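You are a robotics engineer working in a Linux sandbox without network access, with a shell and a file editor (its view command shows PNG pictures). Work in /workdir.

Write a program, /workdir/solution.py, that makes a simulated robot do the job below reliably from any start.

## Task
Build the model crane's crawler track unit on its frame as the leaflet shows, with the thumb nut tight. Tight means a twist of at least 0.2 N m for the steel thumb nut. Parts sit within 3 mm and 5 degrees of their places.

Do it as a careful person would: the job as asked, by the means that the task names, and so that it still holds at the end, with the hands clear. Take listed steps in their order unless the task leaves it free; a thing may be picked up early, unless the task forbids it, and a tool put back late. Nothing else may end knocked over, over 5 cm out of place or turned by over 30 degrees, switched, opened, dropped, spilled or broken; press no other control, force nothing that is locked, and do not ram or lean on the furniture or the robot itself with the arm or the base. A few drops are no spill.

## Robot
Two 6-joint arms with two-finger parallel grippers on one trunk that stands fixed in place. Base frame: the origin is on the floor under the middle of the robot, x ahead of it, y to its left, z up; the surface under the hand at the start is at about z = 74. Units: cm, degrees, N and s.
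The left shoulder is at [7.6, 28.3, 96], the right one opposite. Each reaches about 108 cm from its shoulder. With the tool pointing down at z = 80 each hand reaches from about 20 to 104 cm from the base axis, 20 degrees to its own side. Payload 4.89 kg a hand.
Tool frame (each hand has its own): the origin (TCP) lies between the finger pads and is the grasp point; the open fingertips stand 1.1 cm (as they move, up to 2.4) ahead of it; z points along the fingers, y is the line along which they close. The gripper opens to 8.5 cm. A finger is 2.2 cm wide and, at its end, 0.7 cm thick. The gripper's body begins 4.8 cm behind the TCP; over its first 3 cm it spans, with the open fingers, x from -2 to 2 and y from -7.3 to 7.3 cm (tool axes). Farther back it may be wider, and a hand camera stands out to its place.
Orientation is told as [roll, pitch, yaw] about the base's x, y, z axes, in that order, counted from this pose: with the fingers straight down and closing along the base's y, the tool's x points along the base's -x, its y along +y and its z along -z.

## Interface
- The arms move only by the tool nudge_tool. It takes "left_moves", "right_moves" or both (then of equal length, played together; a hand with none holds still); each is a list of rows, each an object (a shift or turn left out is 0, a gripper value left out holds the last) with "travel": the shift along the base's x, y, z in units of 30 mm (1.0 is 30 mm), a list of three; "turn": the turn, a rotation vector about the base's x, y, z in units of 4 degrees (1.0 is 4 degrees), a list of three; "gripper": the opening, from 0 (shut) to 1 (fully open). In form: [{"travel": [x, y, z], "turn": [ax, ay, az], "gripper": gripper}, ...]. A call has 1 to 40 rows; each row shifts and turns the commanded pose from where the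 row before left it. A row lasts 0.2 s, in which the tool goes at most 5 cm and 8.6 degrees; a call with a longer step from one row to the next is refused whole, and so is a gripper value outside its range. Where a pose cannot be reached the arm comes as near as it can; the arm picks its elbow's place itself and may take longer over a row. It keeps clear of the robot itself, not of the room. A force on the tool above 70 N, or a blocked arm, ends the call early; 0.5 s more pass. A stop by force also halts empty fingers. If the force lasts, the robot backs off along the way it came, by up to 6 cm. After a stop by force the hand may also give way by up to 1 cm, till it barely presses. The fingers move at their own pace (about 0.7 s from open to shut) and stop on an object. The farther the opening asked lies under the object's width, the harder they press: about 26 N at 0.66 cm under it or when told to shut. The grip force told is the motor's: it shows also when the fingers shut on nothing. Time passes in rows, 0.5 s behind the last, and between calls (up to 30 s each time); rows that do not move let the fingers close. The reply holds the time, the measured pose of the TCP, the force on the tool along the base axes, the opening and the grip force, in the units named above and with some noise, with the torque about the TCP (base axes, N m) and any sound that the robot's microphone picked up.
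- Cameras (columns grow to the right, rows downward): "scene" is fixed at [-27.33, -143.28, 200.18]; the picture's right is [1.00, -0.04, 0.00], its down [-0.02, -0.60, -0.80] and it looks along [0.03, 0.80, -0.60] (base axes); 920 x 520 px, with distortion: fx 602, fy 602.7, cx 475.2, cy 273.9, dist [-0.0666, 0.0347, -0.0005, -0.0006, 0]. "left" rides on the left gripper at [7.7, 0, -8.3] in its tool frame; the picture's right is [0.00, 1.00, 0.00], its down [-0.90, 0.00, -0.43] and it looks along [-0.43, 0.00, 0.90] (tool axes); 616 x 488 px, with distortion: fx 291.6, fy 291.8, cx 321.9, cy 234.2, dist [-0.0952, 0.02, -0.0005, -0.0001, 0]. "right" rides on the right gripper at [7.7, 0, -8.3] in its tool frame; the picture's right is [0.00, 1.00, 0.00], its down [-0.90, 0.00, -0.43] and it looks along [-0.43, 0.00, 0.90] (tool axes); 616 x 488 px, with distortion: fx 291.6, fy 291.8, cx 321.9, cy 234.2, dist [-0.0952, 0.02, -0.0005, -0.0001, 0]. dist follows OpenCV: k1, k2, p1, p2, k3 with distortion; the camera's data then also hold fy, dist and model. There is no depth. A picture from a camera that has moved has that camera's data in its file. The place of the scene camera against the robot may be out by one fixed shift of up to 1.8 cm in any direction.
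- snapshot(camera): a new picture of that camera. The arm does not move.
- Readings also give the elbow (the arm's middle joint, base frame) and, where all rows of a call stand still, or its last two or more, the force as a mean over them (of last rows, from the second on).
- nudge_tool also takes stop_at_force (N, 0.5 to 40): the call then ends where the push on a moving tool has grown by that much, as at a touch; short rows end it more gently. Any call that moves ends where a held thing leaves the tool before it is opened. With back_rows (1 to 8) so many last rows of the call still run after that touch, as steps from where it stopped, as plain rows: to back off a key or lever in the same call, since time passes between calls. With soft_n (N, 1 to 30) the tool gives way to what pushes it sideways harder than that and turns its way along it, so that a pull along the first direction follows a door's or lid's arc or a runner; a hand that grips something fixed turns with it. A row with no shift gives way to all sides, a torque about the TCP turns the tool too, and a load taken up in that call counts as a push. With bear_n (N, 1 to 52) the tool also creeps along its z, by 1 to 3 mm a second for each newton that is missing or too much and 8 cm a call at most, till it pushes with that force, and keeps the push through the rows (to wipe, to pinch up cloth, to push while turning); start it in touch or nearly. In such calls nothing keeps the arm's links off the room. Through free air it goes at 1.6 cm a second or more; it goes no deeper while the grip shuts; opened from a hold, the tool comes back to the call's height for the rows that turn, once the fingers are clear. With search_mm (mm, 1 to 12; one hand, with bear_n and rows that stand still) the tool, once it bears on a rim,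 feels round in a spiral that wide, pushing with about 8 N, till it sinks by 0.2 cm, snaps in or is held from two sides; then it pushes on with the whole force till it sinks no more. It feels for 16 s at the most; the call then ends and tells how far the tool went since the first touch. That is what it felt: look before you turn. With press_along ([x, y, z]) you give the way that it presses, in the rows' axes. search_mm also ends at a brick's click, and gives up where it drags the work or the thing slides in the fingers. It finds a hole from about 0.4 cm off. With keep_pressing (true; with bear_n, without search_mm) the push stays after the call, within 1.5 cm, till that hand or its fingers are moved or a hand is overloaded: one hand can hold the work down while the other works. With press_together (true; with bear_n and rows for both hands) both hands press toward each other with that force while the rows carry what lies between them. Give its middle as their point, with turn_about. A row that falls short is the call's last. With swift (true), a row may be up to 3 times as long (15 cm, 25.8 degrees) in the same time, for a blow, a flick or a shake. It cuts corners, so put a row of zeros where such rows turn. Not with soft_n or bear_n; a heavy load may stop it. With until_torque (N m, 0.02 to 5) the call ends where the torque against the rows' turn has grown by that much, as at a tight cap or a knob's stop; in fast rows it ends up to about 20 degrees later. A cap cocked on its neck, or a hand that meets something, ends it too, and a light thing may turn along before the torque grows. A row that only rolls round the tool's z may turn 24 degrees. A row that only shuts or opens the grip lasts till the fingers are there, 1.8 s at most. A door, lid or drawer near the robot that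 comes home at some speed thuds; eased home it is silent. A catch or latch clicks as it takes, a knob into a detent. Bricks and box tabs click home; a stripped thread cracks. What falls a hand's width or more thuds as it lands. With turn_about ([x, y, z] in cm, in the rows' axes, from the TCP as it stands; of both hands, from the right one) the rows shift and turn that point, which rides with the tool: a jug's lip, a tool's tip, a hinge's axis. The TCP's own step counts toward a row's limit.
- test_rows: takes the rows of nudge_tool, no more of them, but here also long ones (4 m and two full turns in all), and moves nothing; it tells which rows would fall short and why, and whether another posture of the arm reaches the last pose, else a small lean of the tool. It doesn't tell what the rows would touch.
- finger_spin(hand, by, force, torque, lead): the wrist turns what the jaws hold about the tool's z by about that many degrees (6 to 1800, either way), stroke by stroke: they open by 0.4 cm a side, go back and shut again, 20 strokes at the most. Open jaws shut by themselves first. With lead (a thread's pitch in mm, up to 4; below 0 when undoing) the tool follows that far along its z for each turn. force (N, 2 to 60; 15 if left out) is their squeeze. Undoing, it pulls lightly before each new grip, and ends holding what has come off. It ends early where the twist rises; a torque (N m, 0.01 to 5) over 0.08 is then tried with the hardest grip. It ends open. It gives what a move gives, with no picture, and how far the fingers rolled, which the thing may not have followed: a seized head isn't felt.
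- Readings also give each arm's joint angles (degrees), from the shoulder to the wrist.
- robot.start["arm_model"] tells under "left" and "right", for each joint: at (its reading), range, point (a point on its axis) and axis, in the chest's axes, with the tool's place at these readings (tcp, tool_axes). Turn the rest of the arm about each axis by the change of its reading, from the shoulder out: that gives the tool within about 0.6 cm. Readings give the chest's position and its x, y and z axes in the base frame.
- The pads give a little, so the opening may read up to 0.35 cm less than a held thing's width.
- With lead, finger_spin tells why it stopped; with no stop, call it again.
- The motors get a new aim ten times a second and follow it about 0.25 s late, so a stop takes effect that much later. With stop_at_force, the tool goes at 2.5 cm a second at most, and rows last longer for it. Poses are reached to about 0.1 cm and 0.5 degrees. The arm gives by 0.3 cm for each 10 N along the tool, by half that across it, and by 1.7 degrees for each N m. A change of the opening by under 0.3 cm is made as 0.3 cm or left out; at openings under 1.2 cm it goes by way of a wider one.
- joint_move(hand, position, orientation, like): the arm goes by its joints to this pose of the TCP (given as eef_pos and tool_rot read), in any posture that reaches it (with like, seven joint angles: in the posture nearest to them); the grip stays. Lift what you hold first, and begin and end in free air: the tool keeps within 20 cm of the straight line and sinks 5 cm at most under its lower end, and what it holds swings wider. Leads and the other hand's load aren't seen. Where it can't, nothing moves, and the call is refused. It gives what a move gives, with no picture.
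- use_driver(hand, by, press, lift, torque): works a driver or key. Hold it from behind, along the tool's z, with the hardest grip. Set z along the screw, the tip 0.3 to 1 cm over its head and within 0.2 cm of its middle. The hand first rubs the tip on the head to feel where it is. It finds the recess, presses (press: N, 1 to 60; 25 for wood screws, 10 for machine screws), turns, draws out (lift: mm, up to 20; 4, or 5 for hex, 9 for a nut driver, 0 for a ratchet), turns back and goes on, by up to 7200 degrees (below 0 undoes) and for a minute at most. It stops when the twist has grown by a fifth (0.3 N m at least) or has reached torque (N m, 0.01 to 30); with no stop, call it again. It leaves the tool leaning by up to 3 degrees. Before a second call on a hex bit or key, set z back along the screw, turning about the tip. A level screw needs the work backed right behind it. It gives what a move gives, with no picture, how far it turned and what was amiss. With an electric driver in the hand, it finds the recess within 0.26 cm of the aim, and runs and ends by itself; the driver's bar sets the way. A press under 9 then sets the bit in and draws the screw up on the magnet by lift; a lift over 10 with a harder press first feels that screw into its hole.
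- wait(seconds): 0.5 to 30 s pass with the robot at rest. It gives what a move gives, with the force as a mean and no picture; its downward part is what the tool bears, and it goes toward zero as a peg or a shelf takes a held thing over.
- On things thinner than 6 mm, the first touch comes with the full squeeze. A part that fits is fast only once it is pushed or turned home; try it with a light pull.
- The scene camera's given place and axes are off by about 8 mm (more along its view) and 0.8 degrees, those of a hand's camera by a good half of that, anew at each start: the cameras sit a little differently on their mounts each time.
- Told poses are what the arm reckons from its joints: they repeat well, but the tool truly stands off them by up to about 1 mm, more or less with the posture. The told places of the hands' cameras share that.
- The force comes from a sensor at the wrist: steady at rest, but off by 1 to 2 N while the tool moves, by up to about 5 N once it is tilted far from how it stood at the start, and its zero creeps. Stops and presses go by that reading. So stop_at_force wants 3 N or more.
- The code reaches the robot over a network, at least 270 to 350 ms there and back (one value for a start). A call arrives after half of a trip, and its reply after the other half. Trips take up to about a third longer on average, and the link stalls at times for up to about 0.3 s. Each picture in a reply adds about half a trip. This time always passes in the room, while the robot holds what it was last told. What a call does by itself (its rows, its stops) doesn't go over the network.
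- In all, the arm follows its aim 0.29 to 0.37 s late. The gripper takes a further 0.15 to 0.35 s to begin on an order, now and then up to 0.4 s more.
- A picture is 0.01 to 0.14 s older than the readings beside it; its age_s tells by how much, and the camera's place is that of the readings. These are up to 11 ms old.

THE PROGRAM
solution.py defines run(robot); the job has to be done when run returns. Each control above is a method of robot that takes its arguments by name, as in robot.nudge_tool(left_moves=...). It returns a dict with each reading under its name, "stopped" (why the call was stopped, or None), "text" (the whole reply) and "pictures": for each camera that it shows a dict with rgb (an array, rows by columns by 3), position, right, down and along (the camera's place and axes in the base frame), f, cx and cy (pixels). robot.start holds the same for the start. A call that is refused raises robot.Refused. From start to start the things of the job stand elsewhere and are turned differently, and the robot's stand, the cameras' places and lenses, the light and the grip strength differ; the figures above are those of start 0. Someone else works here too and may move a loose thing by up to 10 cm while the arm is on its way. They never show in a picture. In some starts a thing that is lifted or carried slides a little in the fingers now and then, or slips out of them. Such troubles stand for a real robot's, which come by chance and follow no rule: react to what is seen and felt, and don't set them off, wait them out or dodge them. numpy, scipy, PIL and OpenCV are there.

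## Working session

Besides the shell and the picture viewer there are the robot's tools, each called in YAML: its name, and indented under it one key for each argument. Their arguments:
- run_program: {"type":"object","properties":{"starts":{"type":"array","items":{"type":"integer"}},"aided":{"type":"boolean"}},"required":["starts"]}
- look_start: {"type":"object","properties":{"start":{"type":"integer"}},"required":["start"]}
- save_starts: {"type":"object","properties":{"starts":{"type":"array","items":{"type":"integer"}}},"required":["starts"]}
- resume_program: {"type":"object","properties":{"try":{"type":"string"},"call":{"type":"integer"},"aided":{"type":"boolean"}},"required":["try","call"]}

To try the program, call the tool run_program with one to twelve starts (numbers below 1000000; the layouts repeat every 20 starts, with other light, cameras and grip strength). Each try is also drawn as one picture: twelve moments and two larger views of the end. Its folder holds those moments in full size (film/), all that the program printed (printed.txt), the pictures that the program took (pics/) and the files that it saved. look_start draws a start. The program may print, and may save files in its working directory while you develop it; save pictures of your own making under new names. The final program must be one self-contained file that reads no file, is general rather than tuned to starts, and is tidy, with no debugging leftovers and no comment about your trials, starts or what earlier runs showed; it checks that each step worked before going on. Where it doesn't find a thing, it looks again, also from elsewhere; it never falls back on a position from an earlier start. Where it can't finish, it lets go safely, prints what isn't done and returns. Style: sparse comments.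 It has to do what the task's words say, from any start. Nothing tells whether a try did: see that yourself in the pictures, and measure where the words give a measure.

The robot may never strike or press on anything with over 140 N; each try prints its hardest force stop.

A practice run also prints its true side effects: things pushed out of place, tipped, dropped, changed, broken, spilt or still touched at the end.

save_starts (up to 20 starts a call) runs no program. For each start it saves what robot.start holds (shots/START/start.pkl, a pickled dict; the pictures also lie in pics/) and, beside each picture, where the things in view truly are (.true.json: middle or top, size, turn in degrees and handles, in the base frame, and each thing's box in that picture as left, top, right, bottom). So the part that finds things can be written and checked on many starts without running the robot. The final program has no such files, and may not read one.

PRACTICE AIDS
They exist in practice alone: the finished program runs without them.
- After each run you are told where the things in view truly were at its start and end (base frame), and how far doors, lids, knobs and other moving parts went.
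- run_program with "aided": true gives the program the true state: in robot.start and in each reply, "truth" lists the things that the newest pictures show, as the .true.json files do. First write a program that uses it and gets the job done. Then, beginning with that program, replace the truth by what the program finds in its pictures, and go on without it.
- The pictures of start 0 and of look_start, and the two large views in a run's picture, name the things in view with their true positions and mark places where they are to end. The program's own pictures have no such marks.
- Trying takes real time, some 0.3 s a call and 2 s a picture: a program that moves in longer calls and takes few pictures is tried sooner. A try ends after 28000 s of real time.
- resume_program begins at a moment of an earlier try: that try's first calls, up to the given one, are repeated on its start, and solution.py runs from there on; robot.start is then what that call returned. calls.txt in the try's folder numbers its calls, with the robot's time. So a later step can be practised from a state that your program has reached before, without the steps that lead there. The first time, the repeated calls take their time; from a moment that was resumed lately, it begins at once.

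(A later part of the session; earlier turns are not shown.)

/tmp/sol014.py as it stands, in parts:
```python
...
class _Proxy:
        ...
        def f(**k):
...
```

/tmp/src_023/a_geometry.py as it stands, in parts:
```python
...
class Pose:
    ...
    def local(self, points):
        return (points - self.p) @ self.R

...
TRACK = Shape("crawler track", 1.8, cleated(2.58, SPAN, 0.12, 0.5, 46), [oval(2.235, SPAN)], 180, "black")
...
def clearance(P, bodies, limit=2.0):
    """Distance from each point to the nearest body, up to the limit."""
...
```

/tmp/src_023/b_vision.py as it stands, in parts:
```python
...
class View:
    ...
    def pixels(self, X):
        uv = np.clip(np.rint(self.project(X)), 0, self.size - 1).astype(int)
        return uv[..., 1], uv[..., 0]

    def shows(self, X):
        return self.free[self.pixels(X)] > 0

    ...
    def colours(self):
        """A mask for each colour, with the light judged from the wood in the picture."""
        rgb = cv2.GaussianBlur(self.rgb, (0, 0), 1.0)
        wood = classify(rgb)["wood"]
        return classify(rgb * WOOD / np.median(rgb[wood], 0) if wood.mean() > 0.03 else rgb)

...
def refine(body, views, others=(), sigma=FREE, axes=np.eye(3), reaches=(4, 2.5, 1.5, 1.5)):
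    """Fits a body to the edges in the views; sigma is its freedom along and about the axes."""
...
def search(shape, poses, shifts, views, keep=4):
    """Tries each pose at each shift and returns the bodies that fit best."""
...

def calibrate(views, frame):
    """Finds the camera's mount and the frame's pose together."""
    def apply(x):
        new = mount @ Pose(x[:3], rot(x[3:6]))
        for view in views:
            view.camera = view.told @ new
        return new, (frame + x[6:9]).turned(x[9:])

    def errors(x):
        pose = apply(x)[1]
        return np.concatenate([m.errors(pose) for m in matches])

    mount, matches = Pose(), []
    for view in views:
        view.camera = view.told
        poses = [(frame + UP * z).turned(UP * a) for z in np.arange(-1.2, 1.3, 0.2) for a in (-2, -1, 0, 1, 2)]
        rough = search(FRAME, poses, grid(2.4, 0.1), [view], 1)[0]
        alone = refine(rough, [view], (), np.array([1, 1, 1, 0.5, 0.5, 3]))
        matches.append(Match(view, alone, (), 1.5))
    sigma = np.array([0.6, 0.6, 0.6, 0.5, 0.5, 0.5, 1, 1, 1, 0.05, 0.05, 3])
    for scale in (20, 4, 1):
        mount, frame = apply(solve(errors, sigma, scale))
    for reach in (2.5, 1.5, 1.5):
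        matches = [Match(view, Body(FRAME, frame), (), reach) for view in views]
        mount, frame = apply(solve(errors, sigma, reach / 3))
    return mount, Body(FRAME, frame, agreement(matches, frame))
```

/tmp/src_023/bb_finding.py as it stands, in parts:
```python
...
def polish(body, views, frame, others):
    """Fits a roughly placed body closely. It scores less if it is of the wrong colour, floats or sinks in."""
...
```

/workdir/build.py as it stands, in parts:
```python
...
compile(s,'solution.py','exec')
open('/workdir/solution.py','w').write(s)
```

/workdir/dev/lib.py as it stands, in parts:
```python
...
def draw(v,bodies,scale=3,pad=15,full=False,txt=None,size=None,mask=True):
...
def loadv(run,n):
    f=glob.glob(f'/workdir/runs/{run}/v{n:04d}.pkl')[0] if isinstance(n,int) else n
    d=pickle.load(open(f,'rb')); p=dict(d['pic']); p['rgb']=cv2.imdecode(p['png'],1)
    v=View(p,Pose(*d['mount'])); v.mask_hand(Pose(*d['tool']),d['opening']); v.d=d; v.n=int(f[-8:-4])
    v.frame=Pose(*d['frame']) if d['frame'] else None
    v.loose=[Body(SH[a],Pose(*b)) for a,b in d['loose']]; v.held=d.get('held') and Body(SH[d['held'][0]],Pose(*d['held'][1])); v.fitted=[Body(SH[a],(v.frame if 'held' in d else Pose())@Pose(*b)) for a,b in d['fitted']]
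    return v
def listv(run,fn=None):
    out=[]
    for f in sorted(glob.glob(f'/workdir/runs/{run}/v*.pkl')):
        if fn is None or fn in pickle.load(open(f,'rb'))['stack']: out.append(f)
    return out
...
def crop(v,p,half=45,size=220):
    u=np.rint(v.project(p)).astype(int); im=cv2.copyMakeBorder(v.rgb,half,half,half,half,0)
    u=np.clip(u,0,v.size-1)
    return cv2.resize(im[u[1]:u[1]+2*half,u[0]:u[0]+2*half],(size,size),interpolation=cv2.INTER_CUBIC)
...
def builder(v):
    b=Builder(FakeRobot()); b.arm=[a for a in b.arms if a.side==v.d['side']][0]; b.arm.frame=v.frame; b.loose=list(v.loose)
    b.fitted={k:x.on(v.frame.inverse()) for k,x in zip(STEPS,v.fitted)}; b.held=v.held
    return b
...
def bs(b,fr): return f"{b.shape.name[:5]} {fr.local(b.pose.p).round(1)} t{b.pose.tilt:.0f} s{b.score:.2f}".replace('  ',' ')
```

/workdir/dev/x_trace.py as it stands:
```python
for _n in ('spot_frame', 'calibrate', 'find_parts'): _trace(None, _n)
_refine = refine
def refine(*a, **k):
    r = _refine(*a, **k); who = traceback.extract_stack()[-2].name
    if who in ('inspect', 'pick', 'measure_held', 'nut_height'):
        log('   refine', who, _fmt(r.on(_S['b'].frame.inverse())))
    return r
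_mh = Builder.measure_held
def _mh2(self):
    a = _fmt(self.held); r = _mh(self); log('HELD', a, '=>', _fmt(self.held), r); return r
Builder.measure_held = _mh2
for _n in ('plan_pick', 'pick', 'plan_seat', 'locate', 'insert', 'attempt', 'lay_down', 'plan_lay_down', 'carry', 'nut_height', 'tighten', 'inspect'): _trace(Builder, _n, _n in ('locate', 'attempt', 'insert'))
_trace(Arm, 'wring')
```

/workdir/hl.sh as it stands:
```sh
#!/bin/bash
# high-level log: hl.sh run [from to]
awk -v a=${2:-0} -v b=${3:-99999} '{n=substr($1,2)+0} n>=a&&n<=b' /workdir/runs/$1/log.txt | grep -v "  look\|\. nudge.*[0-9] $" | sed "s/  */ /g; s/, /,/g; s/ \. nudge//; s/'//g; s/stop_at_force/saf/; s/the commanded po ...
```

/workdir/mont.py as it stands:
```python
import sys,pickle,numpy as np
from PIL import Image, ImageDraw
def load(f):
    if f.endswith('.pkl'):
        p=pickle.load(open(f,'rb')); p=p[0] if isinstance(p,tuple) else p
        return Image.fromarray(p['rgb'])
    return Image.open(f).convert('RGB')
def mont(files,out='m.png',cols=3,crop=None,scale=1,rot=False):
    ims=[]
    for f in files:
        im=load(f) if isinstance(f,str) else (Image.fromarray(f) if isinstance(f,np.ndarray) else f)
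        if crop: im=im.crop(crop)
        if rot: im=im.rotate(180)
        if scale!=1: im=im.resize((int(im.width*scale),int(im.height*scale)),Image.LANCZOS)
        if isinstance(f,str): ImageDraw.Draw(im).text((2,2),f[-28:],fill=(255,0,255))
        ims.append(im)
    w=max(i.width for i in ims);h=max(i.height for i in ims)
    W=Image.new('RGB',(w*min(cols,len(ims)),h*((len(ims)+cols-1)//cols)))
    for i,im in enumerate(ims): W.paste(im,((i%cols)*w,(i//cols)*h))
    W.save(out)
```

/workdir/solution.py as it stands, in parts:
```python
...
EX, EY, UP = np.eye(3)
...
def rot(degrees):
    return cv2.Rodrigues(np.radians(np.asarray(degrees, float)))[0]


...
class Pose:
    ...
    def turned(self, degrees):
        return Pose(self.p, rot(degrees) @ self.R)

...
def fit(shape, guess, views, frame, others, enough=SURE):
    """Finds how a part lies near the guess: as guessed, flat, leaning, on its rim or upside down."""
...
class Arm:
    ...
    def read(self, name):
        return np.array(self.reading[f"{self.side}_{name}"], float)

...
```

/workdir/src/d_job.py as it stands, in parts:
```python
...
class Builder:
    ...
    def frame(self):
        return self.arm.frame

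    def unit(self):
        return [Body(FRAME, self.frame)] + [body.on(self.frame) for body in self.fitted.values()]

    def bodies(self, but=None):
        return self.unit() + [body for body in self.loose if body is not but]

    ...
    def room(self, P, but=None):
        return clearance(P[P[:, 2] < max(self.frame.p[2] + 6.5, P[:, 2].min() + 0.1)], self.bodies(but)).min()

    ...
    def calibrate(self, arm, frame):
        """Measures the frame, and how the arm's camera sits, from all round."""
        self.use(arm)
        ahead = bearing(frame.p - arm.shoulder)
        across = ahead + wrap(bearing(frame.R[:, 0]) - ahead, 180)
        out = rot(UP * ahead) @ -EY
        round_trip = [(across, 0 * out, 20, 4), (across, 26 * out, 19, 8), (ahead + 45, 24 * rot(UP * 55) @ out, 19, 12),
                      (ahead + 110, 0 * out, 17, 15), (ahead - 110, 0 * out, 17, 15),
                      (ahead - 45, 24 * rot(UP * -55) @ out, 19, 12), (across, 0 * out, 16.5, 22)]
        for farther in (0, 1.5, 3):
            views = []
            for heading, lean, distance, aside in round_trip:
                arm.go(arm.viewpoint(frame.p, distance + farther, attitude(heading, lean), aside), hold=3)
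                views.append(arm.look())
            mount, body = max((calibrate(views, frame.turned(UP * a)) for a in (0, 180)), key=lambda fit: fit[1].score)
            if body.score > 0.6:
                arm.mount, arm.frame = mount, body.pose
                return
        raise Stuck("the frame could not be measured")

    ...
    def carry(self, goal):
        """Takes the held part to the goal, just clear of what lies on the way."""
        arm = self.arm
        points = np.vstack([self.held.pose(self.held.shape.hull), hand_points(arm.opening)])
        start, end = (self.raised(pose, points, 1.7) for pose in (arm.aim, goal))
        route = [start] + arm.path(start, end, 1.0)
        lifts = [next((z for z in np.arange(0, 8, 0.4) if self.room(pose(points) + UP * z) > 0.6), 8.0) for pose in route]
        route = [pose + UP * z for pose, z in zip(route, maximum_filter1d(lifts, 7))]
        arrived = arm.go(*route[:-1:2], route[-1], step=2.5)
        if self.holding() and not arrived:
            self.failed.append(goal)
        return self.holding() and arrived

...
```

```bash
cd /workdir && python3 - <<'E'
import re
p='src/d_job.py'; s=open(p).read()
s=s.replace('def unit(self)','def assembly(self)').replace('self.unit()','self.assembly()')
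s=s.replace('''            mount, body = max((calibrate(views, frame.turned(UP * a)) for a in (0, 180)), key=lambda fit: fit[1].score)
''','''            sides = [fit_mount(views, frame.turned(UP * a)) for a in (0, 180)]
            mount, body = max(sides, key=lambda side: side[1].score)
''')
s=s.replace('''        round_trip = [(across, 0 * out, 20, 4), (across, 26 * out, 19, 8), (ahead + 45, 24 * rot(UP * 55) @ out, 19, 12),
                      (ahead + 110, 0 * out, 17, 15), (ahead - 110, 0 * out, 17, 15),
                      (ahead - 45, 24 * rot(UP * -55) @ out, 19, 12), (across, 0 * out, 16.5, 22)]
''','''        round_trip = [(across, 0 * out, 20, 4), (across, 26 * out, 19, 8),
                      (ahead + 45, 24 * rot(UP * 55) @ out, 19, 12), (ahead + 110, 0 * out, 17, 15),
                      (ahead - 110, 0 * out, 17, 15), (ahead - 45, 24 * rot(UP * -55) @ out, 19, 12),
                      (across, 0 * out, 16.5, 22)]
''')
s=s.replace('''        lifts = [next((z for z in np.arange(0, 8, 0.4) if self.room(pose(points) + UP * z) > 0.6), 8.0) for pose in route]
''','''        lifts = [next((z for z in np.arange(0, 8, 0.4) if self.room(pose(points) + UP * z) > 0.6), 8.0)
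                 for pose in route]
''')
open(p,'w').write(s)
p='src/b_vision.py'; s=open(p).read()
s=s.replace('def calibrate(views, frame)','def fit_mount(views, frame)')
open(p,'w').write(s)
p='dev/x_trace.py'; s=open(p).read()
s=s.replace("'calibrate'","'fit_mount'")
open(p,'w').write(s)
E
grep -n calibrate chk.py; python3 build.py final; awk 'length>120{print FILENAME": "FNR": "length}' solution.py; python3 - <<'E'
import ast,re,collections
s=open('/workdir/solution.py').read(); t=ast.parse(s)
names=collections.Counter(re.findall(r'[A-Za-z_]\w*',re.sub(r'""".*?"""|#.*?\n','',s,flags=re.S)))
print([n for n,c in names.items() if c==1 and re.search(rf'(def {n}\(|^\s*{n} =|self\.{n} =|\b{n},.* = |import .*\b{n}\b)',s,flags=re.M)])
print(len(s.split('\n')))
E
python3 build.py trace drop
```

```text
['numpy', '__call__', '__matmul__', '__add__']
1314
```

run_program:
  starts: [71,72,73,74,75,76,77,78]
  aided: true

```text
start 71: the program ran to its end; ended at 806 s after 337 calls; force stops 0; side effects: none; picture: runs/025_start71/film.png
truly, at the start (base frame, cm): drive sprocket middle [51.9, 23.3, 75.6], turned 25.0 degrees; idler wheel middle [76.4, 26.9, 76.2], turned 108.0 degrees; road wheel middle [52.4, 31.3, 75.6], turned -161.0 degrees; road wheel middle [59.9, 31.7, 76.2], turned 35.0 degrees; crawler track middle [73.0, 6.5, 76.2], turned -90.0 degrees; guard plate middle [67.0, -10.3, 76.4], turned 0.0 degrees; steel thumb nut middle [53.7, 7.6, 76.0], turned 118.0 degrees; track frame middle [62.5, 6.5, 77.5], turned -90.0 degrees; track kit board middle [66.0, 6.5, 75.0], turned -90.0 degrees; track leaflet middle [91.1, 6.7, 87.3], turned -91.0 degrees; teal club t-shirt middle [75.1, 48.1, 77.8], its own corners (two of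 the hem, then the upper outer ends) [[66.9, 49.4, 74.2], [76.1, 50.8, 74.1], [77.0, 38.1, 74.1], [69.5, 55.7, 74.1]], the middle of its top edge [84.1, 42.2, 74.1], 16% lying open; teal club t-shirt middle [75.4, -40.7, 77.5], its own corners (two of the hem, then the upper outer ends) [[78.0, -45.0, 74.1], [74.3, -41.0, 74.1], [77.9, -29.7, 74.1], [78.8, -37.7, 74.1]], the middle of its top edge [77.3, -38.3, 80.6], 16% lying open
truly, at the end (base frame, cm): drive sprocket middle [62.5, 12.8, 76.8], turned 90.0 degrees; idler wheel middle [62.4, 0.2, 76.8], turned 85.0 degrees; road wheel middle [62.0, 4.4, 76.8], turned -145.0 degrees; road wheel middle [62.0, 8.6, 76.8], turned -50.0 degrees; crawler track middle [64.9, 6.5, 78.0], turned -90.0 degrees; guard plate middle [67.0, -10.3, 76.4], turned 0.0 degrees; steel thumb nut middle [53.7, 7.6, 76.0], turned 118.0 degrees; folded club t-shirt middle [44.0, -61.3, 77.1], turned -89.0 degrees; folded club t-shirt middle [44.8, -60.8, 75.0], turned -91.0 degrees; teal club t-shirt middle [75.1, 48.1, 77.8], its own corners (two of the hem, then the upper outer ends) [[66.9, 49.4, 74.2], [76.1, 50.8, 74.1], [77.0, 38.1, 74.1], [69.5, 55.7, 74.1]], the middle of its top edge [84.1, 42.2, 74.1], 16% lying open; teal club t-shirt middle [75.4, -40.7, 77.5], its own corners (two of the hem, then the upper outer ends) [[78.0, -45.0, 74.1], [74.3, -41.0, 74.1], [77.9, -29.7, 74.1], [78.8, -37.7, 74.1]], the middle of its top edge [77.3, -38.3, 80.6], 16% lying open
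Stopped: the crawler track was not found.
Not done: fit the crawler track, fit the guard plate, fit the thumb nut, tighten the thumb nut.

start 72: the program ran to its end; ended at 910 s after 403 calls; force stops 0; side effects: none; picture: runs/025_start72/film.png
truly, at the start (base frame, cm): drive sprocket middle [54.6, 11.0, 76.2], turned 144.0 degrees; idler wheel middle [73.2, 15.8, 76.2], turned 61.0 degrees; road wheel middle [52.4, 19.6, 75.6], turned -131.0 degrees; road wheel middle [64.5, 22.4, 76.2], turned 37.0 degrees; crawler track middle [73.0, -3.5, 76.2], turned -90.0 degrees; guard plate middle [67.0, -20.3, 76.4], turned 0.0 degrees; steel thumb nut middle [57.0, -22.1, 76.0], turned 167.0 degrees; teal club t-shirt middle [75.1, 38.1, 77.8], its own corners (two of the hem, then the upper outer ends) [[66.9, 39.4, 74.2], [76.1, 40.8, 74.1], [77.0, 28.1, 74.1], [69.5, 45.7, 74.1]], the middle of its top edge [84.1, 32.2, 74.1], 16% lying open; teal club t-shirt middle [75.4, -50.7, 77.5], its own corners (two of the hem, then the upper outer ends) [[78.0, -55.0, 74.1], [74.3, -51.0, 74.1], [77.9, -39.7, 74.1], [78.8, -47.7, 74.1]], the middle of its top edge [77.3, -48.3, 80.6], 16% lying open; track frame middle [62.5, -3.5, 77.5], turned -90.0 degrees; track kit board middle [66.0, -3.5, 75.0], turned -90.0 degrees
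truly, at the end (base frame, cm): drive sprocket middle [62.5, 2.8, 76.8], turned 0.0 degrees; idler wheel middle [62.4, -9.8, 76.8], turned 35.0 degrees; road wheel middle [62.0, -5.7, 76.8], turned 140.0 degrees; road wheel middle [62.0, -1.5, 76.8], turned -20.0 degrees; crawler track middle [62.4, -3.6, 76.8], turned -90.0 degrees; guard plate middle [63.0, -3.5, 78.2], turned -90.0 degrees; steel thumb nut middle [63.6, -3.6, 79.9], turned -180.0 degrees; folded club t-shirt middle [44.0, -71.3, 77.1], turned -89.0 degrees; folded club t-shirt middle [44.8, -70.8, 75.0], turned -91.0 degrees; teal club t-shirt middle [75.1, 38.1, 77.8], its own corners (two of the hem, then the upper outer ends) [[66.9, 39.4, 74.2], [76.1, 40.8, 74.1], [77.0, 28.1, 74.1], [69.5, 45.7, 74.1]], the middle of its top edge [84.1, 32.2, 74.1], 16% lying open; teal club t-shirt middle [75.4, -50.7, 77.5], its own corners (two of the hem, then the upper outer ends) [[78.0, -55.0, 74.1], [74.3, -51.0, 74.1], [77.9, -39.7, 74.1], [78.8, -47.7, 74.1]], the middle of its top edge [77.3, -48.3, 80.6], 16% lying open
The track unit is built and the thumb nut is tight.

start 73: the program ran to its end; ended at 1020 s after 448 calls; force stops 0; side effects: none; picture: runs/025_start73/film.png
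truly, at the start (base frame, cm): drive sprocket middle [57.3, -15.0, 75.7], turned -33.0 degrees; idler wheel middle [81.6, 6.6, 76.2], turned 170.0 degrees; road wheel middle [63.0, 17.3, 76.2], turned -25.0 degrees; road wheel middle [64.7, 7.3, 76.2], turned -135.0 degrees; crawler track middle [78.0, -8.5, 76.2], turned -90.0 degrees; guard plate middle [72.0, -25.3, 76.4], turned 0.0 degrees; steel thumb nut middle [61.6, -0.8, 76.0], turned -13.0 degrees; teal club t-shirt middle [80.1, 33.1, 77.8], its own corners (two of the hem, then the upper outer ends) [[71.9, 34.4, 74.2], [81.1, 35.8, 74.1], [82.0, 23.1, 74.1], [74.5, 40.7, 74.1]], the middle of its top edge [89.1, 27.2, 74.1], 16% lying open; track frame middle [67.5, -8.5, 77.5], turned -90.0 degrees; track kit board middle [71.0, -8.5, 75.0], turned -90.0 degrees
truly, at the end (base frame, cm): drive sprocket middle [67.6, -2.2, 76.8], turned 90.0 degrees; idler wheel middle [67.6, -14.8, 76.8], turned -175.0 degrees; road wheel middle [67.1, -10.6, 76.8], turned 30.0 degrees; road wheel middle [67.1, -6.4, 76.8], turned -69.0 degrees; crawler track middle [67.5, -8.5, 76.8], turned -90.0 degrees; guard plate middle [68.1, -8.5, 78.2], turned -90.0 degrees; steel thumb nut middle [68.7, -8.5, 79.9], turned -42.0 degrees; folded club t-shirt middle [49.0, -76.3, 77.1], turned -89.0 degrees; folded club t-shirt middle [49.8, -75.8, 75.0], turned -91.0 degrees
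The track unit is built and the thumb nut is tight.

start 74: the program ran to its end; ended at 660 s after 272 calls; force stops 0; side effects: none; picture: runs/025_start74/film.png
truly, at the start (base frame, cm): drive sprocket middle [64.7, 18.0, 76.2], turned -177.0 degrees; idler wheel middle [79.9, 15.9, 76.2], turned -115.0 degrees; road wheel middle [73.1, 23.7, 76.2], turned 83.0 degrees; road wheel middle [66.3, 12.3, 76.2], turned -173.0 degrees; crawler track middle [83.0, 1.5, 76.2], turned -90.0 degrees; guard plate middle [77.0, -15.3, 76.4], turned 0.0 degrees; steel thumb nut middle [66.8, -22.6, 76.0], turned 28.0 degrees; teal club t-shirt middle [85.1, 43.1, 77.8], its own corners (two of the hem, then the upper outer ends) [[76.9, 44.4, 74.2], [86.1, 45.8, 74.1], [87.0, 33.1, 74.1], [79.5, 50.7, 74.1]], the middle of its top edge [94.1, 37.2, 74.1], 16% lying open; track frame middle [72.5, 1.5, 77.5], turned -90.0 degrees; track kit board middle [76.0, 1.5, 75.0], turned -90.0 degrees
truly, at the end (base frame, cm): drive sprocket middle [72.5, 7.8, 76.8], turned -180.0 degrees; idler wheel middle [72.5, -4.8, 76.8], turned -30.0 degrees; road wheel middle [72.0, 3.6, 76.8], turned 20.0 degrees; road wheel middle [72.0, -0.6, 76.8], turned 110.0 degrees; crawler track middle [77.2, 1.6, 77.4], turned -91.0 degrees; guard plate middle [77.0, -15.3, 76.4], turned 0.0 degrees; steel thumb nut middle [66.8, -22.6, 76.0], turned 28.0 degrees; folded club t-shirt middle [54.0, -66.3, 77.1], turned -89.0 degrees; folded club t-shirt middle [54.8, -65.8, 75.0], turned -91.0 degrees
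Stopped: there is no room to lay the crawler track down.
Not done: fit the crawler track, fit the guard plate, fit the thumb nut, tighten the thumb nut.

start 75: the program ran to its end; ended at 1328 s after 542 calls; force stops 0; side effects: none; picture: runs/025_start75/film.png
truly, at the start (base frame, cm): drive sprocket middle [64.2, 34.1, 76.2], turned -173.0 degrees; idler wheel middle [78.5, 31.8, 76.2], turned -165.0 degrees; road wheel middle [57.5, 4.9, 75.7], turned -161.0 degrees; road wheel middle [57.4, 25.0, 75.7], turned -172.0 degrees; crawler track middle [78.0, 11.5, 76.2], turned -90.0 degrees; guard plate middle [72.0, -5.3, 76.4], turned 0.0 degrees; steel thumb nut middle [59.4, -3.6, 76.0], turned 26.0 degrees; teal club t-shirt middle [80.4, -35.7, 77.5], its own corners (two of the hem, then the upper outer ends) [[83.0, -40.0, 74.1], [79.3, -36.0, 74.1], [82.9, -24.7, 74.1], [83.8, -32.7, 74.1]], the middle of its top edge [82.3, -33.3, 80.6], 16% lying open; track frame middle [67.5, 11.5, 77.5], turned -90.0 degrees; track kit board middle [71.0, 11.5, 75.0], turned -90.0 degrees; folded club t-shirt middle [49.0, -56.3, 77.1], turned -89.0 degrees; folded club t-shirt middle [49.8, -55.8, 75.0], turned -91.0 degrees
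truly, at the end (base frame, cm): drive sprocket middle [67.6, 17.8, 76.8], turned 90.0 degrees; idler wheel middle [67.5, 5.2, 76.8], turned 164.0 degrees; road wheel middle [67.1, 9.4, 76.8], turned 120.0 degrees; road wheel middle [67.1, 13.6, 76.8], turned 120.0 degrees; crawler track middle [67.5, 11.6, 76.8], turned -90.0 degrees; guard plate middle [68.0, 11.5, 78.2], turned -90.0 degrees; steel thumb nut middle [65.6, 6.7, 78.6], turned 43.0 degrees; folded club t-shirt middle [49.0, -56.3, 77.1], turned -89.0 degrees; folded club t-shirt middle [49.8, -55.8, 75.0], turned -91.0 degrees
Stopped: the thumb nut was not found.
Not done: fit the thumb nut, tighten the thumb nut.

start 76: the program ran to its end; ended at 1029 s after 434 calls; force stops 0; side effects: none; picture: runs/025_start76/film.png
truly, at the start (base frame, cm): drive sprocket middle [50.1, -6.3, 76.2], turned -158.0 degrees; idler wheel middle [68.3, 15.6, 76.2], turned 81.0 degrees; road wheel middle [55.8, 14.3, 76.2], turned 107.0 degrees; road wheel middle [67.5, 21.7, 76.2], turned -58.0 degrees; crawler track middle [68.0, -3.5, 76.2], turned -90.0 degrees; guard plate middle [62.0, -20.3, 76.4], turned 0.0 degrees; steel thumb nut middle [50.6, -16.7, 76.0], turned 15.0 degrees; teal club t-shirt middle [70.4, -50.6, 77.5], its own corners (two of the hem, then the upper outer ends) [[73.1, -54.9, 74.1], [69.3, -51.0, 74.1], [72.9, -39.6, 74.1], [73.8, -47.7, 74.1]], the middle of its top edge [72.3, -48.3, 80.6], 16% lying open; track frame middle [57.5, -3.5, 77.5], turned -90.0 degrees; track kit board middle [61.0, -3.5, 75.0], turned -90.0 degrees; teal club t-shirt middle [70.1, 38.2, 77.8], its own corners (two of the hem, then the upper outer ends) [[61.9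, 39.4, 74.2], [71.1, 40.8, 74.1], [72.0, 28.2, 74.1], [64.5, 45.7, 74.1]], the middle of its top edge [79.1, 32.2, 74.1], 16% lying open; track leaflet middle [86.5, -1.9, 87.3], turned -87.0 degrees
truly, at the end (base frame, cm): drive sprocket middle [57.5, 2.8, 76.8], turned 180.0 degrees; idler wheel middle [57.5, -9.8, 76.8], turned 25.0 degrees; road wheel middle [57.0, -1.4, 76.8], turned 55.0 degrees; road wheel middle [57.0, -5.6, 76.8], turned 40.0 degrees; crawler track middle [57.5, -3.4, 76.8], turned -90.0 degrees; guard plate middle [58.0, -3.4, 78.2], turned -90.0 degrees; steel thumb nut middle [58.6, -3.5, 79.9], turned 17.0 degrees; folded club t-shirt middle [39.0, -71.3, 77.1], turned -89.0 degrees; folded club t-shirt middle [39.9, -70.8, 75.0], turned -91.0 degrees; teal club t-shirt middle [70.1, 38.2, 77.8], its own corners (two of the hem, then the upper outer ends) [[61.9, 39.4, 74.2], [71.1, 40.8, 74.1], [72.0, 28.2, 74.1], [64.5, 45.7, 74.1]], the middle of its top edge [79.1, 32.2, 74.1], 16% lying open; teal club t-shirt middle [70.4, -50.6, 77.5], its own corners (two of the hem, then the upper outer ends) [[73.1, -54.9, 74.1], [69.3, -51.0, 74.1], [72.9, -39.6, 74.1], [73.8, -47.7, 74.1]], the middle of its top edge [72.3, -48.3, 80.6], 16% lying open
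The track unit is built and the thumb nut is tight.

start 77: the program ran to its end; ended at 964 s after 422 calls; force stops 0; side effects: none; picture: runs/025_start77/film.png
truly, at the start (base frame, cm): drive sprocket middle [62.4, 0.2, 75.8], turned 81.0 degrees; idler wheel middle [76.3, 10.0, 76.2], turned -54.0 degrees; road wheel middle [63.6, 14.1, 76.2], turned -112.0 degrees; road wheel middle [83.9, 13.8, 76.2], turned -151.0 degrees; crawler track middle [83.0, -8.5, 76.2], turned -90.0 degrees; guard plate middle [77.0, -25.3, 76.4], turned 0.0 degrees; steel thumb nut middle [61.9, -22.0, 74.7], turned -60.0 degrees; track frame middle [72.5, -8.5, 77.5], turned -90.0 degrees; track kit board middle [76.0, -8.5, 75.0], turned -90.0 degrees; teal club t-shirt middle [85.1, 33.1, 77.8], its own corners (two of the hem, then the upper outer ends) [[76.9, 34.4, 74.2], [86.1, 35.8, 74.1], [87.0, 23.1, 74.1], [79.5, 40.7, 74.1]], the middle of its top edge [94.1, 27.2, 74.1], 16% lying open; teal club t-shirt middle [85.4, -55.7, 77.5], its own corners (two of the hem, then the upper outer ends) [[88.0, -60.0, 74.1], [84.3, -56.0, 74.1], [87.9, -44.7, 74.1], [88.8, -52.7, 74.1]], the middle of its top edge [87.3, -53.3, 80.6], 16% lying open
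truly, at the end (base frame, cm): drive sprocket middle [72.4, -2.2, 76.8], turned 0.0 degrees; idler wheel middle [72.4, -14.8, 76.8], turned -37.0 degrees; road wheel middle [71.9, -10.6, 76.8], turned -80.0 degrees; road wheel middle [72.0, -6.4, 76.8], turned 130.0 degrees; crawler track middle [72.4, -8.5, 76.8], turned 90.0 degrees; guard plate middle [72.9, -8.5, 78.2], turned -90.0 degrees; steel thumb nut middle [73.6, -8.5, 79.9], turned -50.0 degrees; folded club t-shirt middle [54.0, -76.3, 77.1], turned -89.0 degrees; folded club t-shirt middle [54.8, -75.8, 75.0], turned -91.0 degrees
The track unit is built and the thumb nut is tight.

start 78: the program ran to its end; ended at 919 s after 420 calls; force stops 0; side effects: none; picture: runs/025_start78/film.png
truly, at the start (base frame, cm): drive sprocket middle [56.6, 18.6, 76.2], turned 158.0 degrees; idler wheel middle [67.9, 18.2, 76.2], turned -153.0 degrees; road wheel middle [47.4, 14.7, 75.7], turned -79.0 degrees; road wheel middle [49.1, 24.8, 76.2], turned 160.0 degrees; crawler track middle [69.9, -1.6, 76.2], turned -91.0 degrees; guard plate middle [62.0, -15.3, 76.4], turned 0.0 degrees; steel thumb nut middle [47.5, -3.3, 75.2], turned 100.0 degrees; teal club t-shirt middle [70.1, 43.1, 77.8], its own corners (two of the hem, then the upper outer ends) [[61.9, 44.4, 74.2], [71.1, 45.8, 74.1], [72.0, 33.1, 74.1], [64.5, 50.7, 74.1]], the middle of its top edge [79.1, 37.2, 74.1], 16% lying open; track frame middle [57.5, 1.5, 77.5], turned -90.0 degrees; track kit board middle [61.0, 1.5, 75.0], turned -90.0 degrees; track leaflet middle [85.6, -4.4, 87.3], turned -93.0 degrees; teal club t-shirt middle [70.4, -45.7, 77.5], its own corners (two of the hem, then the upper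 outer ends) [[73.0, -50.0, 74.1], [69.3, -46.0, 74.1], [72.9, -34.7, 74.1], [73.8, -42.7, 74.1]], the middle of its top edge [72.3, -43.3, 80.6], 16% lying open
truly, at the end (base frame, cm): drive sprocket middle [57.4, 7.8, 76.8], turned 89.0 degrees; idler wheel middle [57.5, -4.8, 76.8], turned 179.0 degrees; road wheel middle [57.0, 3.6, 76.8], turned -150.0 degrees; road wheel middle [57.0, -0.6, 76.8], turned 150.0 degrees; crawler track middle [57.5, 1.5, 76.8], turned -90.0 degrees; guard plate middle [58.0, 1.5, 78.2], turned -90.0 degrees; steel thumb nut middle [58.6, 1.5, 79.9], turned 161.0 degrees; folded club t-shirt middle [39.0, -66.3, 77.1], turned -89.0 degrees; folded club t-shirt middle [39.8, -65.8, 75.0], turned -91.0 degrees; teal club t-shirt middle [70.1, 43.1, 77.8], its own corners (two of the hem, then the upper outer ends) [[61.9, 44.4, 74.2], [71.1, 45.8, 74.1], [72.0, 33.1, 74.1], [64.5, 50.7, 74.1]], the middle of its top edge [79.1, 37.2, 74.1], 16% lying open; teal club t-shirt middle [70.4, -45.7, 77.5], its own corners (two of the hem, then the upper outer ends) [[73.0, -50.0, 74.1], [69.3, -46.0, 74.1], [72.9, -34.7, 74.1], [73.8, -42.7, 74.1]], the middle of its top edge [72.3, -43.3, 80.6], 16% lying open
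The track unit is built and the thumb nut is tight.
```

```bash
cd /workdir && python3 chk.py 025; for r in 71 74 75; do echo == $r; n=$(grep DROP runs/025_start$r/log.txt | tail -1 | sed 's/\[\([0-9]*\).*/\1/'); ./hl.sh 025_start$r $n 9999 | cut -c1-200 | grep -v "refine measure" | head -16; done
```

```text
025_start71 S:VD@67 S:?Vw@120 Iw R:D@157 Rw r:DL@194 r T:D@231 ?V?V?V? | [337 805] cpu 126.7221
025_start72 S:VD@67 S:?V@117 I R:L@156 R:D@170 R:?@203 r:VD@237 r:?V@287 T:p@293 T:?V@343 G:D@359 G N  | [403 910] cpu 95.23204
025_start73 S:VD@65 S:?V@114 I:D@130 I R:D@174 R:?@205 r:VD@240 r:?V@289 T:D@304 T:?V@358 G:D@372 G N:D@408 N:L@424 N  | [448 1020] cpu 122.631
025_start74 S:V@74 I:D@88 I:?V@139 R:?@169 r:V@211 T:D@226 ?V | [272 660] cpu 82.09910
025_start75 S:Vw@75 I:D@90 I R:D@109 R:L@125 R r:L@163 r:D@178 r:?V@229 T:D@244 T:?V@296 G:D@311 G:?V@361 N:D@376 ??V??V???V???? | [542 1327] cpu 171.715
025_start76 S:VD@68 S I:D@87 I:?V@138 R:D@153 R:?@183 r:VD@219 r:????V@294 T:D@309 T:?Vp@343 T:?V@392 G N:D@429 N  | [434 1029] cpu 144.157
025_start77 S:VD@67 S:D@79 S:?V@128 I R:D@165 R r T:D@223 T:?Vp@262 T G:DD@304 G:?V@354 N:D@369 N:?V@421  | [422 964] cpu 89.72187
025_start78 S:VD@65 S I:D@105 I:?V@155 R:D@170 R:?@200 r:VD@235 r:?V@284 T:D@299 T:?V@356 G N:DL@395 N  | [420 918] cpu 81.81316
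== 71
[231 523] DROP: left the tool
[231 523] carry -> False 
[231 523] insert (step4) -> False 
[231 523] attempt (step4) -> None 
[239 544] locate (track [62.39 6.59 76.88] n=[-0.1 -0.1] yaw=0.2 s=0.56) -> None cpu7
[239 544] TRUE [([64.9,6.5,78.0],33,-90.0)]
[258 583] find_parts -> ((track [64.90 6.44 77.91] n=[30.2 0.5] yaw=0.1 s=0.52,guard plate [ 66.94 -10.29 76.47] n=[ 0.2 -0.1] yaw=89.9 s=0.81,nut [53.72 7.54 76.01] n=[-0. -0.] yaw=-23.1 s=0.71),(nut
[268 628] locate (track [64.90 6.44 77.91] n=[30.2 0.5] yaw=0.1 s=0.52) -> None cpu8
[268 628] TRUE [([64.9,6.5,78.0],33,-90.0)]
[287 667] find_parts -> ((track [64.92 6.44 77.87 ] n=[29.9 0.2] yaw=0.4 s=0.51,guard plate [ 66.94 -10.26 76.50] n=[ 0.2 -0.2] yaw=89.9 s=0.79,nut [53.69 7.52 76.01] n=[0. 0.] yaw=4.7 s=0.71),()) cpu
[296 705] locate (track [64.92 6.44 77.87 ] n=[29.9 0.2] yaw=0.4 s=0.51) -> None cpu7
[296 705] TRUE [([64.9,6.5,78.0],33,-90.0)]
[328 764] find_parts -> ((guard plate [ 66.93 -10.29 76.50] n=[0.1 0. ] yaw=90.0 s=0.85,nut [53.68 7.60 76.04] n=[ 0. -0.] yaw=-2.0 s=0.74),(track [ 42.05 -48.38 78.76 ] n=[ 7.8 -40.6] yaw=69.0 s=0.24
[336 799] locate (track [ 42.05 -48.38 78.76 ] n=[ 7.8 -40.6] yaw=69.0 s=0.24) -> None cpu4
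[336 799] TRUE [([64.9,6.5,78.0],33,-90.0)]
[337 805] cpu 126.72142405
== 74
[226 534] DROP: left the tool
[226 534] carry -> False 
[226 534] insert (step4) -> False 
[226 534] attempt (step4) -> None 
[235 555] locate (track [73.54 1.59 76.99] n=[-0.2 -0.2] yaw=-0.2 s=0.68) -> None cpu7
[235 555] TRUE [([77.1,1.5,77.5],29,-91.0)]
[254 596] find_parts -> ((track [77.07 1.50 77.48 ] n=[27. -0.6] yaw=-1.4 s=0.69,guard plate [ 76.99 -15.27 76.54] n=[-0.3 -0.1] yaw=90.0 s=0.86,nut [ 66.78 -22.57 76.14] n=[-0. 0.] yaw=44.7 s=0.74),(
[259 618] locate (track [77.07 1.50 77.48 ] n=[27. -0.6] yaw=-1.4 s=0.69) -> track [77.05 1.48 77.55] n=[27.7 -0.7] yaw=-1.4 s=0.72 
[259 618] TRUE [([77.1,1.5,77.5],29,-91.0)]
[259 618] plan_pick -> ([77.32 -1.52 78.89] n=[13.8 0.4] yaw=91.4,6.60) 
[261 626] refine pick track [4.53 0.05 1.54] n=[27.2 -0.8] yaw=-1.3 s=0.80
[265 635] pick -> True 
[266 635] HELD track [3.03 0. 1.42] n=[-0. 14.] yaw=89.9 s=0.72 => track [2.91 0.07 1.39] n=[ 0.3 14.6] yaw=89.8 s=0.63 False
[266 635] insert (step4) -> False 
[267 647] l {saf: 6} [77.38,-1.49,78.96] [-14.0,0.2,-91.5] F [1.4,-0.6,1.9] M [0.02,0.13,0.0] w 5.72 30.9 ["stopped in row 5 (left hand): the force on the tool changed by as much as was asked; 
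[268 649] l {saf: 6} [77.4,-1.49,78.96] [-14.0,0.2,-91.5] F [1.3,-0.7,2.2] M [0.03,0.13,-0.02] w 5.72 30.5 ["stopped in row 4 (left hand): the force on the tool changed by as much as was asked; 
== 75
[376 900] DROP: left the tool
[376 900] carry -> False 
[376 900] insert (step6) -> False 
[376 900] attempt (step6) -> None 
[384 918] locate (nut [67.60 9.92 76.92 ] n=[0.1 0.2] yaw=2.9 s=0.85) -> None cpu4
[384 918] TRUE [([65.6,6.7,78.6],14,43.0)]
[392 940] locate (nut [86.83 27.51 75.17] n=[-10.3 54.3] yaw=17.8 s=0.40) -> None cpu3
[392 940] TRUE [([65.6,6.7,78.6],14,43.0)]
[412 980] find_parts -> ((),(nut [ 76.47 -29.14 75.25] n=[ 33.8 -31.7] yaw=55.5 s=0.44,nut [84.11 26.03 75.01] n=[47.1 3.1] yaw=32.9 s=0.41)) cpu11
[420 1011] locate (nut [ 76.47 -29.14 75.25] n=[ 33.8 -31.7] yaw=55.5 s=0.44) -> None cpu4
[420 1011] TRUE [([65.6,6.7,78.6],14,43.0)]
[429 1036] locate (nut [84.11 26.03 75.01] n=[47.1 3.1] yaw=32.9 s=0.41) -> None cpu3
[429 1036] TRUE [([65.6,6.7,78.6],14,43.0)]
[448 1074] find_parts -> ((),(nut [58.93 15.41 76.46] n=[50.5 5.4] yaw=-18.1 s=0.37,nut [59.01 7.59 76.54] n=[51.4 -0.4] yaw=43.1 s=0.35,nut [85.81 26.68 74.43] n=[-0. -0.] yaw=-179.2 s=0.28)) cpu14
[458 1113] locate (nut [58.93 15.41 76.46] n=[50.5 5.4] yaw=-18.1 s=0.37) -> None cpu4
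[458 1113] TRUE [([65.6,6.7,78.6],14,43.0)]
```

```bash
cd /workdir/dev && cat > w5.py <<'E'
from lib import *
ims=[]
run='025_start71'
vs=[loadv(run,f) for f in listv(run,'locate') if 258<int(f[-8:-4])<=268]
b=builder(vs[0]); g=[x for x in b.loose if x.shape is TRACK][0]
for k in (2,4):
    r=polish(g,vs[:k],b.frame,b.bodies(g)); raw=refine(r,vs[:k],b.bodies(g))
    inside = r.pose(TRACK.walls[0] - 0.2 * np.cross(TRACK.walls[1], UP))
    print(bs(r,b.frame),raw.score,clearance(r.pose(TRACK.hull),b.bodies(g)).min(),[v.colours['black'][v.pixels(inside)].mean() for v in vs[:k]],(clearance(inside,b.bodies(g))<0).mean())
ims=[draw(v,r,size=700) for v in vs[:2]]
run='025_start75'
vs=[loadv(run,f) for f in listv(run) if 376<int(f[-8:-4])<=412]
p=np.array([65.6,6.7,78.6]); print(vs[0].frame.local(p))
c=[crop(v,p,40,140) for v in vs if v.shows(p)][:10]
ims.append(np.hstack(c[:5])); ims.append(np.hstack(c[5:10]))
w=max(i.shape[1] for i in ims); cv2.imwrite('../m.png',np.vstack([cv2.copyMakeBorder(i,0,0,0,w-i.shape[1],0) for i in ims])[...,::-1])
E
python3 w5.py
```

```text
crawl [2.4 0. 2.1] t32 s0.48 0.47538337368845845 -0.03634771988349783 [np.float64(0.9891774891774892), np.float64(0.9935064935064936)] 0.0
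crawl [2.4 0. 2. ] t32 s0.47 0.47342995169082125 -0.0716514429160533 [np.float64(0.9848484848484849), np.float64(0.9956709956709957), np.float64(0.9718614718614719), np.float64(0.9632034632034632)] 0.0
[-1.942 -4.822  2.677]
```

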